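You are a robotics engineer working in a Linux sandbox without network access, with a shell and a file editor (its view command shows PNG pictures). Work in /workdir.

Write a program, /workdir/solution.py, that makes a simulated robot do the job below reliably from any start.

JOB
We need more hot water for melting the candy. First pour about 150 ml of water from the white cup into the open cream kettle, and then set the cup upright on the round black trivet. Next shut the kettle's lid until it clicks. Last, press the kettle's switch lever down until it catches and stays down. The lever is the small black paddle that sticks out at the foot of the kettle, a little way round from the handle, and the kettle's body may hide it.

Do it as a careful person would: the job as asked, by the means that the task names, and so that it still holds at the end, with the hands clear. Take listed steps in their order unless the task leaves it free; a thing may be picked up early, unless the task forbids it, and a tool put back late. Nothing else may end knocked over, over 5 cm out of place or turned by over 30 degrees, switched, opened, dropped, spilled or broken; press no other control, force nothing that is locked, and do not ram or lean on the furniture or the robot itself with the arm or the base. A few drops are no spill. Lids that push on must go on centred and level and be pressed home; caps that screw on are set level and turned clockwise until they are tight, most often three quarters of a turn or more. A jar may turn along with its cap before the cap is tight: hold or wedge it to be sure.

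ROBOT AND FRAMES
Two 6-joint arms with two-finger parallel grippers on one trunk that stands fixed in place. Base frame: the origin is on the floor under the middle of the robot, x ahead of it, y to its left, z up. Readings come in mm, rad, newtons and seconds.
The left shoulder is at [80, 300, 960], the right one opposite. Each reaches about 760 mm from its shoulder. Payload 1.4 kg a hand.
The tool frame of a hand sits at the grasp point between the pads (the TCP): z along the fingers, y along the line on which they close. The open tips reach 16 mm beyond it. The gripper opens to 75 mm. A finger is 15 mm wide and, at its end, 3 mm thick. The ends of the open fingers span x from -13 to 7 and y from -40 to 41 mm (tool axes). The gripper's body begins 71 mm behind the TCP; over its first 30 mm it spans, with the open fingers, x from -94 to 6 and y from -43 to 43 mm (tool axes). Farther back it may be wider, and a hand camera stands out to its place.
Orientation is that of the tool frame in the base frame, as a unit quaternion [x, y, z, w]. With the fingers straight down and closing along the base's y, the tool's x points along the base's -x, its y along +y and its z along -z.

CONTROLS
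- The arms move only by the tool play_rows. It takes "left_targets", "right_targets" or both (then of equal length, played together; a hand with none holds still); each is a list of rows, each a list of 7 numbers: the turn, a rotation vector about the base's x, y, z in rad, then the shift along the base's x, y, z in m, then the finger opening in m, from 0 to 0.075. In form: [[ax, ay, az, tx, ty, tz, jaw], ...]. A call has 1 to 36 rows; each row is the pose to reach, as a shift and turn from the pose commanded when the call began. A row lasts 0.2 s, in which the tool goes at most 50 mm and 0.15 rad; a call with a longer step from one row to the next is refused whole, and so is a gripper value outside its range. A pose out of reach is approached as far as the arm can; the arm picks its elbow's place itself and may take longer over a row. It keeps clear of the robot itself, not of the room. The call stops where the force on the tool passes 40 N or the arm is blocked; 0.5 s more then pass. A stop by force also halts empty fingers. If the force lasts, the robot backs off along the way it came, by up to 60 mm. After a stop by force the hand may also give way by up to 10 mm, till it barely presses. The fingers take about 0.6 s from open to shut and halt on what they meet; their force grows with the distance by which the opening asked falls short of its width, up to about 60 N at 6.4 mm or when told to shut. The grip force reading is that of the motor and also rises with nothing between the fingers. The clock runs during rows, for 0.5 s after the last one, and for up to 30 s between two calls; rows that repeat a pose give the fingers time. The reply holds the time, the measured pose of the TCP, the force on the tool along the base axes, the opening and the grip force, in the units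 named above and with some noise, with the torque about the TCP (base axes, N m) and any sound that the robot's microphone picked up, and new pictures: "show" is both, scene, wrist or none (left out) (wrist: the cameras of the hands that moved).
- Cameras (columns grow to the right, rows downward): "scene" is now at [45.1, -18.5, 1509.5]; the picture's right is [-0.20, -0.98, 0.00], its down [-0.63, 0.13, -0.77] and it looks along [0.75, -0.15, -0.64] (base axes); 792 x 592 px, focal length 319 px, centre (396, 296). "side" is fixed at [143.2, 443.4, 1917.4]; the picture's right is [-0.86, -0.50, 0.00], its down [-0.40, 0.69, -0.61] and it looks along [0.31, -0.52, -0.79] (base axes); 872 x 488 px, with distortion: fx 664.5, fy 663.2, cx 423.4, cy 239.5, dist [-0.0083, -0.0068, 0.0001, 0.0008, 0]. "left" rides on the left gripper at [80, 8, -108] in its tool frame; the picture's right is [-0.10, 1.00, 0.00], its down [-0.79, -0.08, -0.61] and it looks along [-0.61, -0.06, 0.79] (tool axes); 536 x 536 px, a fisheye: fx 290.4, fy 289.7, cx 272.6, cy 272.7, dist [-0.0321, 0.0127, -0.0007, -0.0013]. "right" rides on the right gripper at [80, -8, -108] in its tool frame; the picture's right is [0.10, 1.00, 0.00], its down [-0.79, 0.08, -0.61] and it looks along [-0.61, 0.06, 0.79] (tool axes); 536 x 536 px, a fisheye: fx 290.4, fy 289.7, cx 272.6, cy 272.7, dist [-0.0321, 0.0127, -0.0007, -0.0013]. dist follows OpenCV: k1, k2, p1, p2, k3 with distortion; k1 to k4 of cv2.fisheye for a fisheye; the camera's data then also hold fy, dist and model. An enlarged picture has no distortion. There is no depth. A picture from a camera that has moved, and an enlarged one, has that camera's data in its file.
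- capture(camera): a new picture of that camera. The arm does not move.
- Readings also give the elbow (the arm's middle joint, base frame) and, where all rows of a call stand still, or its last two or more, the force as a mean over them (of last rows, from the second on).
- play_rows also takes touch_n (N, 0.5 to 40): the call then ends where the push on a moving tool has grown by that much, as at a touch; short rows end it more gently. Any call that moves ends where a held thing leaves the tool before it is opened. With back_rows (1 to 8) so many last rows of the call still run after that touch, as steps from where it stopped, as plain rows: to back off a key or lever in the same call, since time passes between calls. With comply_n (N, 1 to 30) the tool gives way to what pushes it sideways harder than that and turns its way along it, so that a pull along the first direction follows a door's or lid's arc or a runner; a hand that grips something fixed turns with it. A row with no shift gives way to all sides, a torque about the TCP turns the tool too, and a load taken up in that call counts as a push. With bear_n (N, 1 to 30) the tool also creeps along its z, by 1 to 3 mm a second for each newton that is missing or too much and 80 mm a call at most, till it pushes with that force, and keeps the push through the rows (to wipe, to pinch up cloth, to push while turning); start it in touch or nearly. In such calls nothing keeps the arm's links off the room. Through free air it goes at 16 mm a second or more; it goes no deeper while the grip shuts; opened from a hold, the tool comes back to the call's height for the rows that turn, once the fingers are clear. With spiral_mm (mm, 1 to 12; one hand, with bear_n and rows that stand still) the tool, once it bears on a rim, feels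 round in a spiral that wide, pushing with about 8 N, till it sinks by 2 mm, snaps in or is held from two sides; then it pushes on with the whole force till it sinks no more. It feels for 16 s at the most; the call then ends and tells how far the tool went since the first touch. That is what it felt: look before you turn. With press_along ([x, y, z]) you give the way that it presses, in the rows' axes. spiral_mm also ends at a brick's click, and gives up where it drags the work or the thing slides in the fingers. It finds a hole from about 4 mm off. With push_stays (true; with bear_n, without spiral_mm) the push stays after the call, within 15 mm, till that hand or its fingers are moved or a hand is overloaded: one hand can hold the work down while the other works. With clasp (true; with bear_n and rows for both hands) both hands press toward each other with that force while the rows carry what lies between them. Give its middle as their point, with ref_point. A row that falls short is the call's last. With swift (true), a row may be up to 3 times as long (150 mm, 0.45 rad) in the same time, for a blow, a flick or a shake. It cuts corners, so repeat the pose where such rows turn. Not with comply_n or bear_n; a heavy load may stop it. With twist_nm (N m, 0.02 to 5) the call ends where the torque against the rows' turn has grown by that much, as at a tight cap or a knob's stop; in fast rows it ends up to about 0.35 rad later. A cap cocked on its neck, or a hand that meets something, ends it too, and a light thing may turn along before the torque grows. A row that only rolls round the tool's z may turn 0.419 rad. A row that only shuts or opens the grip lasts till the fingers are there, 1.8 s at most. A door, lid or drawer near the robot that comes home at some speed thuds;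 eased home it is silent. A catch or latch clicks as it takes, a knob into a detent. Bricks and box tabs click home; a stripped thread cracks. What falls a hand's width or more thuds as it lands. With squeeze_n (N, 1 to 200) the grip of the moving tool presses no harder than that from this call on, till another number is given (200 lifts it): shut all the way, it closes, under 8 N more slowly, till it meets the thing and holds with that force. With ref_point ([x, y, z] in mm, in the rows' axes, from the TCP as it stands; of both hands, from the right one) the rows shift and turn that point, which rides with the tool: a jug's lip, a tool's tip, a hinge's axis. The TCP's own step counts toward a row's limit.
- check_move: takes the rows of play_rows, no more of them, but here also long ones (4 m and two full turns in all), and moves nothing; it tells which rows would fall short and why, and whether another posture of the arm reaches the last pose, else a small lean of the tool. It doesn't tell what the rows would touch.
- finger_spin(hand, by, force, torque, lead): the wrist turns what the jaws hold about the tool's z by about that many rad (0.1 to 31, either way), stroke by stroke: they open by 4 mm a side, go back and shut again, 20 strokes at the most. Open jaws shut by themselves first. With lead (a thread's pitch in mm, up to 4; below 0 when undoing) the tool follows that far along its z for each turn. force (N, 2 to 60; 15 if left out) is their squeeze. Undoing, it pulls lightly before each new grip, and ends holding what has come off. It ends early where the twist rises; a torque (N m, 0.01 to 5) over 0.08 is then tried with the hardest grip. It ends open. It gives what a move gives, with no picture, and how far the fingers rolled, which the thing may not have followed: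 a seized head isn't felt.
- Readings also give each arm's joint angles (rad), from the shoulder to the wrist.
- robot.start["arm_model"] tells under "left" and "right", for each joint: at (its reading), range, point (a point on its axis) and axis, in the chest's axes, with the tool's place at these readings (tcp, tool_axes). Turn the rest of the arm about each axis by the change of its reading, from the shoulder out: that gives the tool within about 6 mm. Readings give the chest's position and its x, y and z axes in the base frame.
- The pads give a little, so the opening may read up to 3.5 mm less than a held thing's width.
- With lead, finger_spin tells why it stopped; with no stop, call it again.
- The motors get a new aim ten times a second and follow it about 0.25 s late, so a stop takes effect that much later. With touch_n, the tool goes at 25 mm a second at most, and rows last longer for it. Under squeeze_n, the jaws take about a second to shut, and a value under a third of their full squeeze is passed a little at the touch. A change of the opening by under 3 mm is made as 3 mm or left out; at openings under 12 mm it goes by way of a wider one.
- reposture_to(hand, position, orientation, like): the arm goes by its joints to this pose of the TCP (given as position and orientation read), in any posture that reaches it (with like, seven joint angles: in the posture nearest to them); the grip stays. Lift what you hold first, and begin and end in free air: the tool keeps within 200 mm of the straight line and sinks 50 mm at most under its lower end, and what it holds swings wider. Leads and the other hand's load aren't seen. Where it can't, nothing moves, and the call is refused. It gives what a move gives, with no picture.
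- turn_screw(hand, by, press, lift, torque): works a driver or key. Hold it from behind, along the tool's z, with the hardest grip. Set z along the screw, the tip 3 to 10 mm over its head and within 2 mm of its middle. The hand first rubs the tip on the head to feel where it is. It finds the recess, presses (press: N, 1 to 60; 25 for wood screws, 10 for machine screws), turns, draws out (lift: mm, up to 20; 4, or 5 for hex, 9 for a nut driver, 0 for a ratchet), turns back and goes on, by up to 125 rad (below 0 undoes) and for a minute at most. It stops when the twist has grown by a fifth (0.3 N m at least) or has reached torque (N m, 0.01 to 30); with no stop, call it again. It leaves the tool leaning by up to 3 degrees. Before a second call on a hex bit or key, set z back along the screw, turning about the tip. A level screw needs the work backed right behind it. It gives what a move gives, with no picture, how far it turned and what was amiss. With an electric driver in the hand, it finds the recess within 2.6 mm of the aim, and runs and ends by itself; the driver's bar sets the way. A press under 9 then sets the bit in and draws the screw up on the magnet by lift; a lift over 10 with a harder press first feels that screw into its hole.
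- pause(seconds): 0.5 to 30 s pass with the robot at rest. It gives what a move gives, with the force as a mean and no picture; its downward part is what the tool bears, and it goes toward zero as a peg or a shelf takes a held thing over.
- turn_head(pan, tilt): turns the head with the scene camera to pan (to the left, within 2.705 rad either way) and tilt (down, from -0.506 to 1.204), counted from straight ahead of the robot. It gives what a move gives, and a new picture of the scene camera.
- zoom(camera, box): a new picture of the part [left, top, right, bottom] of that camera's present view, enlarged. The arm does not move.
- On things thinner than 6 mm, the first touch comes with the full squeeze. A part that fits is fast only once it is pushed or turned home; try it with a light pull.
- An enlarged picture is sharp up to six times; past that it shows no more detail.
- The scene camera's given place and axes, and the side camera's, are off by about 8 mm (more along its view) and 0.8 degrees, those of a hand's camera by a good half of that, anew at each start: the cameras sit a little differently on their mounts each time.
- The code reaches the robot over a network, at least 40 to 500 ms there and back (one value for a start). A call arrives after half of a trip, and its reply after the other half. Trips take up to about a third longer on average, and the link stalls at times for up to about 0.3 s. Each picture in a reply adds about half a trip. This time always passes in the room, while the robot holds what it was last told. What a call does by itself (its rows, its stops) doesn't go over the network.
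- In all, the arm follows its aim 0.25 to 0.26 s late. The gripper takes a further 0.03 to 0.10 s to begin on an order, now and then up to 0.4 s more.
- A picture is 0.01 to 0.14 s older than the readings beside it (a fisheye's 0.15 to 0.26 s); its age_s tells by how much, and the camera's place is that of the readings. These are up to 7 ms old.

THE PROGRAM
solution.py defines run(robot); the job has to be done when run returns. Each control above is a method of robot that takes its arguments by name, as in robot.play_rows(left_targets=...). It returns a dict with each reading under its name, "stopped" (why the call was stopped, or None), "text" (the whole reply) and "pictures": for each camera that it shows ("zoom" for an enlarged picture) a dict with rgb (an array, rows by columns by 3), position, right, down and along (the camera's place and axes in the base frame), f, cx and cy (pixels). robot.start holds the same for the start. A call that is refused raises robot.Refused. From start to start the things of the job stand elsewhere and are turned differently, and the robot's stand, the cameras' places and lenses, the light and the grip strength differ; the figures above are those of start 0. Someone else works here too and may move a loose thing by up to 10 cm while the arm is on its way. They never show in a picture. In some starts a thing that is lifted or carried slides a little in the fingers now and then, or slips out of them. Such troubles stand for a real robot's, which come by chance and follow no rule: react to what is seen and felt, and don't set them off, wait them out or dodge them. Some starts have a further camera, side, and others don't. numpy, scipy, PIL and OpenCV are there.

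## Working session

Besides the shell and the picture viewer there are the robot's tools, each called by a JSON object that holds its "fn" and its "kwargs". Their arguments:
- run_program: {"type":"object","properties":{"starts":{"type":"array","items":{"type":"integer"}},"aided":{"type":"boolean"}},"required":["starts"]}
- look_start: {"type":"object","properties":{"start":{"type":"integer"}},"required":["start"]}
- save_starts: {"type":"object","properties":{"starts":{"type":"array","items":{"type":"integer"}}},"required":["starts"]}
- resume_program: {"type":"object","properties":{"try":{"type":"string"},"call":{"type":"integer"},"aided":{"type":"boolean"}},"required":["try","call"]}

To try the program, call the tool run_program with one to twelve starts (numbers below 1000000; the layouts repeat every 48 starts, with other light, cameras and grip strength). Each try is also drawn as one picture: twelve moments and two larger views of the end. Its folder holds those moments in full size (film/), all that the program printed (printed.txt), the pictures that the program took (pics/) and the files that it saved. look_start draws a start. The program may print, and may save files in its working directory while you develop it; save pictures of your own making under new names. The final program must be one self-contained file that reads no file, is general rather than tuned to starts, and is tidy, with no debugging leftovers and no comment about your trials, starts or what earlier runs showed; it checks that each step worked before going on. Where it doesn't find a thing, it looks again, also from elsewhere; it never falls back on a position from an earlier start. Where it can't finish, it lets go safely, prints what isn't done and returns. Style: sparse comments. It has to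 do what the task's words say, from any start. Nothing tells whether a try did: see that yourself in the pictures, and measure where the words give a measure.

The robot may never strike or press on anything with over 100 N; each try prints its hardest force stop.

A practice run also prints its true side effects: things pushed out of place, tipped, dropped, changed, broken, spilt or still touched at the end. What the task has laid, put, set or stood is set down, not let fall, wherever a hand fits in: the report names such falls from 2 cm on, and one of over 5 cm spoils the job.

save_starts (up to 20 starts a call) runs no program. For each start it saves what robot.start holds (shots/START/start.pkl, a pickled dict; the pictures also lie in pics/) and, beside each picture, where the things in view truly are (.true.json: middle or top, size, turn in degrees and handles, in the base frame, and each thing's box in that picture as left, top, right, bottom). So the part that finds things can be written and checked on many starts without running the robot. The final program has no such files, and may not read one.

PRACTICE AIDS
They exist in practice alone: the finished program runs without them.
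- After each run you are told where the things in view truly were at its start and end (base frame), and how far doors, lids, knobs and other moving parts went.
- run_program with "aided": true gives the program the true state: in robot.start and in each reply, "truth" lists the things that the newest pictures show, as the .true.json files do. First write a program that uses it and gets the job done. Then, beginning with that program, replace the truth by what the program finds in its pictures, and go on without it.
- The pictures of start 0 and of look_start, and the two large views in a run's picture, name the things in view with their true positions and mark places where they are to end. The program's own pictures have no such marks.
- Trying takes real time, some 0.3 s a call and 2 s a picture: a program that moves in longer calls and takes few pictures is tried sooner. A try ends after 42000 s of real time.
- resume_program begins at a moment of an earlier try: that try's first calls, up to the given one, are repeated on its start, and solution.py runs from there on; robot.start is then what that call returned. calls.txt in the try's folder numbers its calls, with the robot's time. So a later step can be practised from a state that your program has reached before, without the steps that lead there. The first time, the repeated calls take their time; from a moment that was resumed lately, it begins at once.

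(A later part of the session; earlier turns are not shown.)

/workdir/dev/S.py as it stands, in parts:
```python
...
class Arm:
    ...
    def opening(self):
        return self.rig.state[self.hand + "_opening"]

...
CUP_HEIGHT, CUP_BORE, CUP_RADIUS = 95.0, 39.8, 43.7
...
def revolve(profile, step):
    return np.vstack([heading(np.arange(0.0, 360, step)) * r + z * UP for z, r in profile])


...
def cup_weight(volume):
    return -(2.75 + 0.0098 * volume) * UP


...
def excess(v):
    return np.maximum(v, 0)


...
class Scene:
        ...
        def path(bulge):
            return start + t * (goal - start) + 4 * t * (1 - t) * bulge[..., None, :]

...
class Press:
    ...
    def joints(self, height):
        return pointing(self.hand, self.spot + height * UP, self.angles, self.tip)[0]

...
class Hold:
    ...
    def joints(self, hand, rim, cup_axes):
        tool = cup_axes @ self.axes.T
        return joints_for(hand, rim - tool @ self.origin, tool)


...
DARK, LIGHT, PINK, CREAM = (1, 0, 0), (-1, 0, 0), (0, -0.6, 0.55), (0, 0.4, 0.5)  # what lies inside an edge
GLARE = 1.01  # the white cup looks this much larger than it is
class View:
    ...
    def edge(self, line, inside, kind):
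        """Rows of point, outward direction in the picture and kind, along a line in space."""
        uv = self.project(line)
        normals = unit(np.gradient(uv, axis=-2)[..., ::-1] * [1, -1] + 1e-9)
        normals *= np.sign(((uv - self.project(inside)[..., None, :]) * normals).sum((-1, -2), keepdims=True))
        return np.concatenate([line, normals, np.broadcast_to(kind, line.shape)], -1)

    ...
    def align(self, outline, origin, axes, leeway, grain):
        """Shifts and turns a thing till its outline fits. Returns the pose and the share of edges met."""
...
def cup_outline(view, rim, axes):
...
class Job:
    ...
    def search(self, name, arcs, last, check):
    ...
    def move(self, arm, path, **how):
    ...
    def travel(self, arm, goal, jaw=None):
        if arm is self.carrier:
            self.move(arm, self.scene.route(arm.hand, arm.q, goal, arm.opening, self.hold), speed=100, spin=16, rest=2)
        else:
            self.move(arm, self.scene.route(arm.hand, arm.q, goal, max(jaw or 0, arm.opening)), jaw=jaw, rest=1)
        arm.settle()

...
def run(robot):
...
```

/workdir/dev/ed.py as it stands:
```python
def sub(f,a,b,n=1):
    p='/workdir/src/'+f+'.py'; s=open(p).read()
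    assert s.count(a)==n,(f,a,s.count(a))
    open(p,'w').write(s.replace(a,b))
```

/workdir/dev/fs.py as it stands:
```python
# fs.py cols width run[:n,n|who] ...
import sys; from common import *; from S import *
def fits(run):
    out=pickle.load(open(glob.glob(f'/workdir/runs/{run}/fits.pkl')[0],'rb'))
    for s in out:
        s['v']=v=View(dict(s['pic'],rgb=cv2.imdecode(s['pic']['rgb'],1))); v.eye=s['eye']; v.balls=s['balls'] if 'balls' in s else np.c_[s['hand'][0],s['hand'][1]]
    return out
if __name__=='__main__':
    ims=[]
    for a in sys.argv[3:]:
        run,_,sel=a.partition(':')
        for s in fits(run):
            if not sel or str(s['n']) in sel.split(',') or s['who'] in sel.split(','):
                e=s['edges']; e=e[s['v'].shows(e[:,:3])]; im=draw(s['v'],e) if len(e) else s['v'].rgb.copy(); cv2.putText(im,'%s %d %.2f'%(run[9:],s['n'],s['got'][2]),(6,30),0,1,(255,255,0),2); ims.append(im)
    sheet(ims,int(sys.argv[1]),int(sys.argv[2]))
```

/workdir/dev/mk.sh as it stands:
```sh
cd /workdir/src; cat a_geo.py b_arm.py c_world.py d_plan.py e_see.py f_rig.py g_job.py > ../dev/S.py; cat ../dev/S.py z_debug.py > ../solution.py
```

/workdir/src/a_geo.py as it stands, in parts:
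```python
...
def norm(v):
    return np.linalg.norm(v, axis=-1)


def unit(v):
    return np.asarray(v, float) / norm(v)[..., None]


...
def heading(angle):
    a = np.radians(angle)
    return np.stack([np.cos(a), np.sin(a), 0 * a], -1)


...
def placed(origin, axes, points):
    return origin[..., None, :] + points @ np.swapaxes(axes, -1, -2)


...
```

View /workdir/v/a.png

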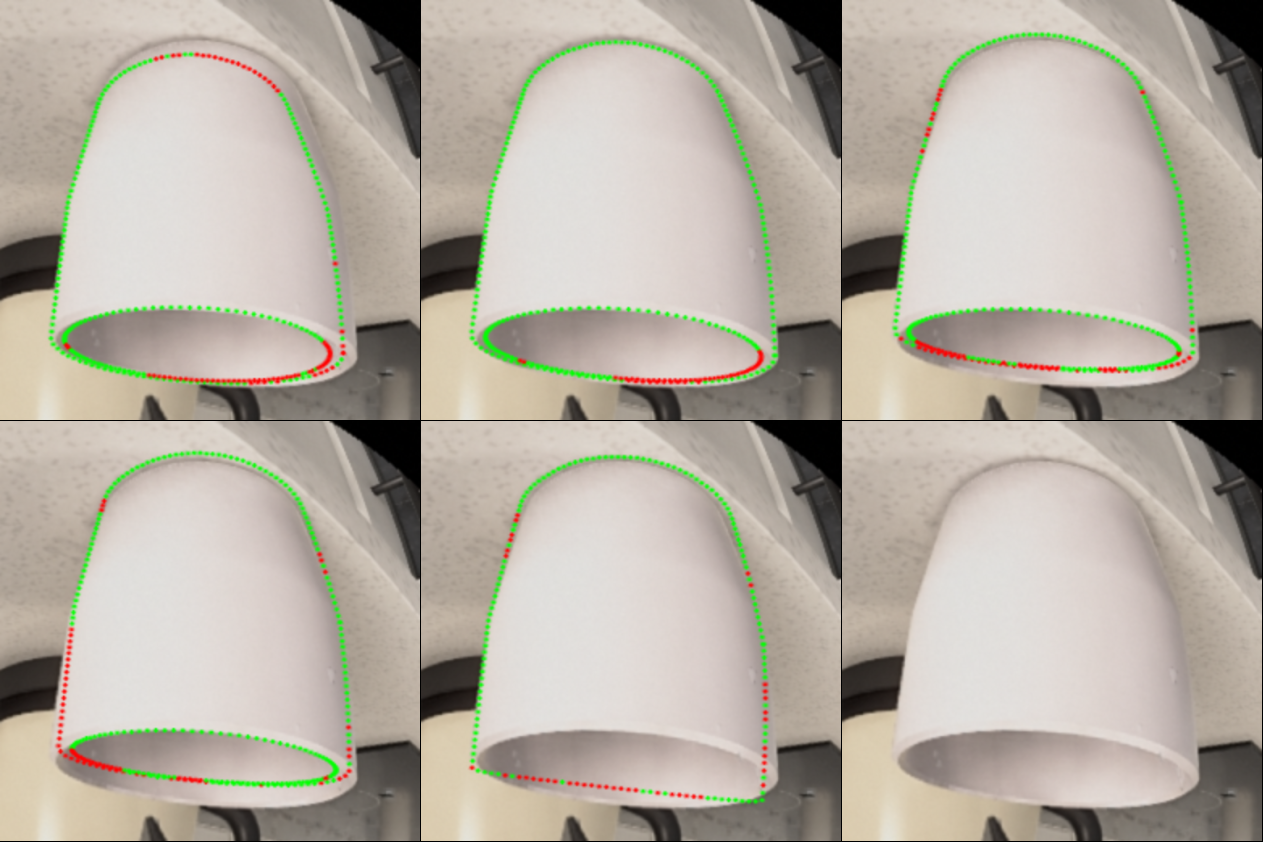

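```bash
cd /workdir/dev; ls ../runs/*/fits.pkl | sed 's/.*runs.//; s/.fits.pkl//' | tr '\n' ' '; cat > t7.py <<'E'
from fs import *
from multiprocessing import Pool
def near(view, rim, axes):
    e=cup_outline(view,rim,axes)
    if len(e)>170:
        s=unit(rim-view.eye); keep=(unit(e[170:,:3]-rim)@s)<0.6
        e=np.vstack([e[:170],e[170:][keep]])
    return e
def job(run):
    rng=np.random.default_rng(1); out=[]; cnt={}
    for i,s in enumerate(fits(run)):
        who=s['who']+('W' if s['v'].fisheye else '')
        if who!='pick_cupW': continue
        cnt[who]=cnt.get(who,0)+1
        if cnt[who]>6: continue
        r0=s['v'].align(cup_outline,*s['guess'],*s['args']); r1=s['v'].align(near,*s['guess'],*s['args']); fl=[]
        for k in range(3):
            d=heading(rng.uniform(0,360))*rng.uniform(45,100)
            r=s['v'].align(near,r0[0]+d,s['guess'][1],*s['args'])
            if norm(r[0]-r1[0])>12: fl.append(r[2])
        out.append('%s %d %.2f %.2f d %s %.1f false %.2f'%(run[2:],s['n'],r0[2],r1[2],r1[0]-r0[0],np.degrees(norm(r1[1][:,2]-r0[1][:,2])),max(fl+[0])))
    return out
if __name__=='__main__':
    runs=[f.split('/')[-2] for f in sorted(glob.glob('/workdir/runs/02[0349]*/fits.pkl'))]
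    with Pool(2) as p: print('\n'.join(sum(p.map(job,runs),[])))
E
time OMP_NUM_THREADS=1 python3 t7.py
```

```text
019_start2 020_start0 020_start1 020_start10 020_start15 020_start27 020_start8 022_start10 022_start13 022_start15 022_start27 023_start10 023_start13 023_start15 023_start27 024_start1 024_start10 024_start13 024_start27 025_start10 026_start10 027_start10 028_start27 029_start11 029_start12 029_start16 029_start3 029_start4 029_start6 0_start0 15 0.89 0.96 d [-0.  -0.1  0.1] 0.1 false 0.60
0_start0 17 0.83 0.90 d [-0.  -0.1  0.1] 0.1 false 0.72
0_start1 11 0.84 0.90 d [0.  0.1 0.8] 1.6 false 0.71
0_start1 13 0.89 0.90 d [ 0.1  0.1 -0.1] 0.2 false 0.74
0_start10 13 0.98 0.98 d [ 0.  -0.   0.1] 0.1 false 0.77
0_start10 15 0.88 0.88 d [ 0.1 -0.2 -0.1] 0.1 false 0.63
0_start15 13 0.94 0.93 d [ 0.  -0.  -0.1] 0.2 false 0.53
0_start15 15 0.98 0.98 d [0. 0. 0.] 0.0 false 0.56
0_start27 13 0.90 0.96 d [ 0.  0. -0.] 0.1 false 0.62
0_start27 15 0.85 0.93 d [-0.4 -0.6  0.6] 0.8 false 0.43
0_start8 13 0.97 0.95 d [-0.4 -0.4  0.5] 0.4 false 0.56
0_start8 15 0.94 0.96 d [-0.  0.  0.] 0.0 false 0.76
3_start10 13 0.99 0.99 d [ 0.  -0.   0.4] 0.7 false 0.77
3_start10 15 0.97 0.96 d [ 0. -0. -0.] 0.0 false 0.63
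3_start13 13 0.87 0.90 d [-0.6 -0.3  0.6] 0.7 false 0.54
3_start13 15 0.84 0.91 d [-0.6 -0.5  0.5] 0.6 false 0.56
3_start13 40 0.88 0.90 d [-0.5 -0.3  0.6] 0.6 false 0.64
3_start13 42 0.82 0.89 d [-1.  -0.6  0.7] 0.8 false 0.46
3_start13 68 0.88 0.91 d [-0.5 -0.3  0.6] 0.8 false 0.69
3_start13 70 0.84 0.91 d [-1.  -0.7  0.7] 0.9 false 0.49
3_start15 13 0.86 0.85 d [-0.1  0.1 -0.1] 0.4 false 0.55
3_start15 15 0.87 0.86 d [ 0.2 -0.2 -0.2] 0.2 false 0.68
3_start15 45 0.87 0.87 d [ 0.3  0.4 -0.4] 0.3 false 0.54
3_start15 47 0.94 0.94 d [ 0.2  0.3 -0.2] 0.1 false 0.62
3_start15 61 0.92 0.87 d [-0.1  0.  -0.2] 0.4 false 0.56
3_start15 63 0.89 0.89 d [ 0.3  0.1 -0.2] 0.2 false 0.61
3_start27 13 0.86 0.88 d [-0.4 -0.5  0.9] 1.1 false 0.59
3_start27 15 0.99 0.99 d [0. 0. 0.] 0.0 false 0.44
3_start27 41 0.85 0.89 d [-0.3 -0.3  0.7] 0.9 false 0.56
3_start27 43 0.86 0.94 d [-0.6 -0.2  0.5] 0.6 false 0.69
3_start27 69 0.81 0.87 d [-0.2 -0.3  0.7] 1.0 false 0.70
3_start27 71 0.98 0.98 d [-0.4 -0.7 -0.5] 0.9 false 0.90
4_start1 11 0.85 0.87 d [ 0.3  0.3 -0.4] 0.3 false 0.66
4_start1 13 0.82 0.91 d [0.5 0.3 0.7] 1.5 false 0.56
4_start10 13 0.99 0.99 d [ 0.  -0.  -0.1] 0.2 false 0.80
4_start10 15 0.96 0.97 d [ 0.1 -0.1 -0.1] 0.1 false 0.72
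4_start13 13 0.85 0.90 d [-0.4 -0.2  0.5] 0.6 false 0.57
4_start13 15 0.83 0.91 d [-0.6 -0.3  0.4] 0.5 false 0.50
4_start27 13 0.87 0.89 d [-0.5 -0.5  0.9] 1.1 false 0.62
4_start27 15 0.88 0.93 d [-0.7 -0.8  0.9] 1.0 false 0.41
4_start27 43 0.86 0.86 d [-0.6 -0.7  1.2] 1.4 false 0.54
4_start27 45 0.82 0.91 d [-0.5 -0.2  0.5] 0.6 false 0.56
9_start11 13 0.83 0.81 d [-7.2 -6.6  6.2] 4.4 false 0.56
9_start11 15 0.74 0.89 d [-5.1 -4.   5.5] 4.8 false 0.77
9_start11 22 0.85 0.90 d [-2.7 -2.7  3.7] 3.8 false 0.60
9_start11 24 0.77 0.91 d [-2.7 -2.   3.2] 3.6 false 0.59
9_start11 54 0.84 0.89 d [-4.  -4.1  5. ] 4.8 false 0.64
9_start11 56 0.72 0.89 d [-2.8 -2.3  3.5] 3.7 false 0.61
9_start12 13 0.93 0.93 d [ 0.2  0.1 -0.2] 0.2 false 0.61
9_start12 15 0.93 0.93 d [0. 0. 0.] 0.0 false 0.48
9_start16 11 0.99 1.00 d [-0.  -0.   0.1] 0.1 false 0.50
9_start16 13 0.99 0.99 d [ 0.1  0.  -0. ] 0.0 false 0.27
9_start3 11 0.90 0.94 d [-0.6 -0.4  0.6] 0.5 false 0.68
9_start3 13 0.88 0.93 d [-0.5 -0.4  0.4] 0.4 false 0.47
9_start4 13 0.98 0.98 d [ 0.1  0.1 -0.1] 0.1 false 0.62
9_start4 15 0.95 0.94 d [-0.1  0.1  0.1] 0.3 false 0.72
9_start4 45 0.98 0.97 d [-0.4 -0.5  0.5] 0.6 false 0.56
9_start4 47 0.96 0.95 d [ 0.1  0.  -0. ] 0.1 false 0.56
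9_start6 11 0.94 0.99 d [-0.8 -0.9  0.8] 0.8 false 0.69
9_start6 13 0.91 0.96 d [-0.9 -1.   0.8] 0.9 false 0.67
real	3m45.847s
user	6m32.260s
sys	0m22.173s
```

```bash
cd /workdir/dev; python3 - <<'E'
from ed import sub
sub('e_see','''        rows.append(view.edge(placed(rim, axes, revolve([(0, CUP_BORE)], 3) * GLARE), rim, DARK))
''','''        bore = view.edge(placed(rim, axes, revolve([(0, CUP_BORE)], 3) * GLARE), rim, DARK)
        # From a hand's low viewpoint the far lining is as bright as the rim.
        rows.append(bore[unit(bore[:, :3] - rim) @ sight < 0.6] if view.fisheye else bore)
''')
E
for r in ../runs/024_* ../runs/029_* ../runs/023_* ../runs/020_*; do echo -n "${r#../runs/}: "; grep follow $r/log.txt | awk '$NF<12 && $NF>1.5 {printf "%s%s:%s ", substr($3,1,1), substr($4,1,3), $NF}' | sed 's/[lr]set:[0-9.]* //g'; echo; done; ls ../runs/029_start11 ../runs/029_start11/film; sed -n 26,40p ../runs/029_start11/calls.txt | cut -c1-200
```

```text
024_start1: rpic:8.8 rtra:8.7 rtra:8.7 rpou:8.5 rpou:7.7 rtra:7.7 rtra:7.7 
024_start10: lpic:9.1 ltra:8.8 ltra:8.8 lpou:8.6 lpou:8.6 ltra:8.3 ltra:8.3 
024_start13: rpic:8.7 rtra:8.7 rtra:8.5 rpou:8.5 rpou:8.5 rtra:8.5 rtra:8.5 
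024_start27: rpic:6.9 rtra:6.9 rtra:6.2 rpic:7.8 rtra:7.8 rtra:7.7 rpou:7.5 rpou:7.5 rtra:5.2 rtra:5.2 
029_start11: rpic:7.8 rtra:7.8 rtra:7.8 rpou:7.0 rpou:6.9 rtra:5.2 rtra:5.0 
029_start12: rpic:8.5 rtra:8.5 rtra:7.8 rpou:7.8 rpou:7.0 rtra:7.0 rtra:7.0 
029_start16: rpic:8.7 rtra:8.7 rtra:8.7 rpou:8.7 rpou:8.5 rtra:7.8 rtra:7.8 
029_start3: rpic:8.0 rtra:7.9 rtra:7.9 rpou:7.8 rpou:7.8 rtra:7.8 rtra:7.8 
029_start4: rpic:7.8 rtra:7.8 rtra:7.1 rpou:7.0 rpou:6.1 rtra:5.4 rtra:5.4 rpic:8.8 rtra:8.3 
029_start6: rpic:7.2 rtra:7.2 rtra:7.2 rpou:7.2 rpou:7.2 rtra:7.2 rtra:7.2 
023_start10: lpic:9.6 ltra:9.6 ltra:9.4 lpou:9.4 lpou:9.1 ltra:9.1 ltra:9.1 
023_start13: rpic:8.7 rtra:8.7 rtra:8.7 rpic:8.3 rtra:8.3 rtra:8.3 rpic:8.5 rtra:8.5 rtra:8.5 rpic:9.0 rtra:9.0 rtra:9.0 rpic:9.4 rtra:9.4 rtra:9.4 
023_start15: lpic:9.7 ltra:9.7 ltra:9.2 lpou:9.0 lpou:9.0 ltra:9.0 ltra:9.0 rpic:7.0 rpic:7.7 rtra:7.7 
023_start27: rpic:6.9 rtra:6.5 rtra:6.4 rpic:8.1 rtra:7.2 rtra:7.2 rpic:7.9 rtra:7.8 rtra:7.8 rpic:7.4 rtra:6.8 rtra:5.9 rpou:5.9 rpou:5.9 rtra:5.9 rtra:4.8 
020_start0: rpic:8.0 rtra:8.0 rtra:7.8 rpou:7.7 rpou:7.6 rtra:7.6 rtra:7.6 
020_start1: rpic:8.7 rtra:8.0 rtra:8.0 rtra:8.0 rpou:7.8 rpou:7.8 rtra:7.4 rtra:7.3 
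020_start10: lpic:8.6 ltra:8.3 ltra:8.3 ltra:8.3 lpou:8.3 lpou:8.1 ltra:8.1 ltra:8.1 
020_start15: lpic:7.0 ltra:6.8 ltra:6.8 ltra:3.7 ltra:3.7 ltra:3.7 ltra:3.7 
020_start27: rpic:7.0 rtra:6.2 rtra:6.2 rtra:4.7 rpou:4.5 rpou:4.3 rtra:4.3 rtra:4.2 
020_start8: rpic:7.2 rtra:7.2 rpou:7.2 rpou:7.2 rtra:7.2 rtra:7.2 
../runs/029_start11:
calls.txt
film
film.png
fits.pkl
log.txt
moves.pkl
pics
printed.txt
solution.py

../runs/029_start11/film:
00_0s.png
01_11s.png
02_26s.png
03_57s.png
04_85s.png
05_104s.png
06_131s.png
07_158s.png
08_191s.png
09_229s.png
10_256s.png
11_303s.png
26 91.1 s play_rows
27 93.5 s play_rows
28 96.4 s play_rows
29 96.7 s capture
30 104.5 s play_rows
31 104.8 s zoom
32 106.8 s zoom
33 120.3 s play_rows
34 126.5 s play_rows
35 130.9 s play_rows
36 138.7 s play_rows
37 139.0 s zoom
38 149.6 s play_rows
39 149.9 s zoom
40 153.8 s play_rows
```

```bash
cd /workdir/dev; for r in ../runs/024_* ../runs/029_* ../runs/023_start{10,15,27} ../runs/020_*; do echo -n "${r#../runs/}: "; grep "see_held" $r/log.txt | python3 -c "
import sys,re
for l in sys.stdin:
    m=re.search(r'tilt ([\d.]+)>([\d.]+).*open \[([\d.]+), ([\d.]+)',l); a,b,o1,o2=map(float,m.groups())
    print('%.0f%+.1f@%.1f'%(a,b-a,min(o1,o2)),end='  ')
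print()"; done | cut -c1-230
```

```text
024_start1: 3-1.9@8.8  32+2.6@8.7  33+4.5@7.7  0+0.8@7.7  0+0.0@7.7  
024_start10: 4-0.7@9.1  32+2.2@8.8  32+0.3@8.3  0+3.0@8.3  0+0.7@8.3  
024_start13: 6+2.3@8.7  32-3.3@8.7  33+0.2@8.5  0+0.2@8.5  1+0.0@8.5  
024_start27: 3+2.0@6.9  32+1.8@6.9  0+3.3@6.2  0-0.2@6.2  2+0.3@7.8  32+0.1@7.8  32+8.3@5.2  1+0.4@5.2  0+0.0@5.2  
029_start11: 2-0.5@7.8  33-0.8@7.8  33+13.8@5.2  0+1.7@5.0  0+0.0@5.0  
029_start12: 3+1.6@8.5  32-0.9@8.5  33+5.7@7.0  0+0.8@7.0  0-0.1@7.0  
029_start16: 3+0.5@8.7  32+1.9@8.7  32+4.6@7.8  0+1.1@7.8  0+0.0@7.8  
029_start3: 2+1.3@8.0  32-0.5@7.9  32+0.2@7.8  0+0.8@7.8  0+0.1@7.8  
029_start4: 3+1.5@7.8  32-2.8@7.8  32+12.6@5.4  0+0.9@5.4  0+0.2@5.4  2+1.9@8.8  0+0.6@8.3  0+0.0@8.2  
029_start6: 3+10.4@7.2  32-5.3@7.2  32+0.3@7.2  0+1.0@7.2  0+0.1@7.2  
023_start10: 4-0.5@9.6  32+2.1@9.6  32+0.1@9.1  0+2.2@9.1  0+2.6@9.1  
023_start15: 0+2.4@9.7  32+0.7@9.7  32+2.1@9.0  0+1.1@9.0  1+0.2@9.0  5+5.2@7.0  5+0.0@7.7  0+4.0@7.7  0-0.1@7.7  
023_start27: 2+2.2@6.9  32+0.9@6.5  0-0.3@6.4  0+0.1@6.4  2+0.5@8.1  32+4.9@7.2  0-0.3@7.2  0+0.0@7.2  2+1.9@7.9  32+1.6@7.8  1-0.2@7.8  0+0.2@7.8  2+3.9@7.4  32+0.0@6.8  32-2.7@5.9  1+3.6@4.8  0+0.0@4.8  
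020_start0: 3+1.1@8.0  34+0.6@8.0  34+0.0@7.8  32+0.0@7.6  32-1.2@7.6  0+3.3@7.6  0+0.3@7.6  
020_start1: 4-1.9@8.7  34+5.5@8.0  32+0.2@8.0  32+0.0@8.0  33+2.0@7.4  35-2.6@7.4  1+2.2@7.3  0+0.1@7.3  
020_start10: 4-0.6@8.6  34+2.4@8.3  32+1.6@8.3  31-0.1@8.3  32+0.0@8.1  32+0.3@8.1  0+2.0@8.1  0+0.1@8.1  
020_start15: 2+1.6@7.0  34-4.0@6.8  33+3.8@6.8  33+5.1@3.7  33-3.5@3.7  33-1.1@3.7  33-7.0@3.7  1+1.5@3.7  1+0.3@3.7  
020_start27: 3+1.8@7.0  34+1.3@6.2  33+0.1@6.2  32+1.4@4.7  34+0.1@4.3  34-0.2@4.3  2+1.1@4.2  1+0.0@4.2  
020_start8: 2+4.5@7.2  34-1.7@7.2  33+0.1@7.2  33+2.3@7.2  0+2.2@7.2  0+0.2@7.2  
```

```bash
cd /workdir/dev; python3 - <<'E'
from ed import sub
sub('g_job','''            path = plan.joints(np.linspace(plan.knots[0], tilt, 12))
            self.travel(arm, path[0])
''','''            self.travel(arm, plan.joints(plan.knots[:1])[0])
''')
sub('g_job','''                self.move(arm, path, speed=60, spin=16, force=cup_weight(self.to_keep), rest=8)
                self.move(arm, path[-2::-1], speed=60, spin=18)
''','''                self.tip_cup(plan, tilt, opening)
''')
sub('g_job','''    # ---- the steps
''','''    def tip_cup(self, plan, tilt, opening):
        """Tilts the cup this far and back, allowing for its pivoting since the grip had this opening."""
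        arm, reached = self.carrier, plan.knots[0]
        for short in (8, 0):
            goal = max(reached, tilt - short - PIVOT * excess(opening - arm.opening - 0.2))
            self.move(arm, plan.joints(np.linspace(reached, goal, 10)[1:]), speed=60, spin=16,
                      force=cup_weight(self.to_keep + 3 * short), rest=0 if short else 8)
            reached = goal
        self.move(arm, plan.joints(np.linspace(reached, plan.knots[0], 12)[1:]), speed=60, spin=18)

    # ---- the steps
''')
sub('g_job','''WELL_PLACED = 45
''','''PIVOT = 5.0  # degrees by which the cup tips forward in the pinch for each mm that the grip narrows
WELL_PLACED = 45
''')
sub('g_job','lag = 1.5  #','lag = 1.0  #')
E
cd ..; sh dev/mk.sh; cd dev; time OMP_NUM_THREADS=1 python3 mock.py 11 10 2>&1 | tail
```

```text
11 [611   0] Done. r35 r l gap56 cup15 off14 left44 t117
10 [611 200] Done. l30 l l gap55 cup22 off13 left45 t118
real	1m1.103s
user	0m59.355s
sys	0m1.659s
```

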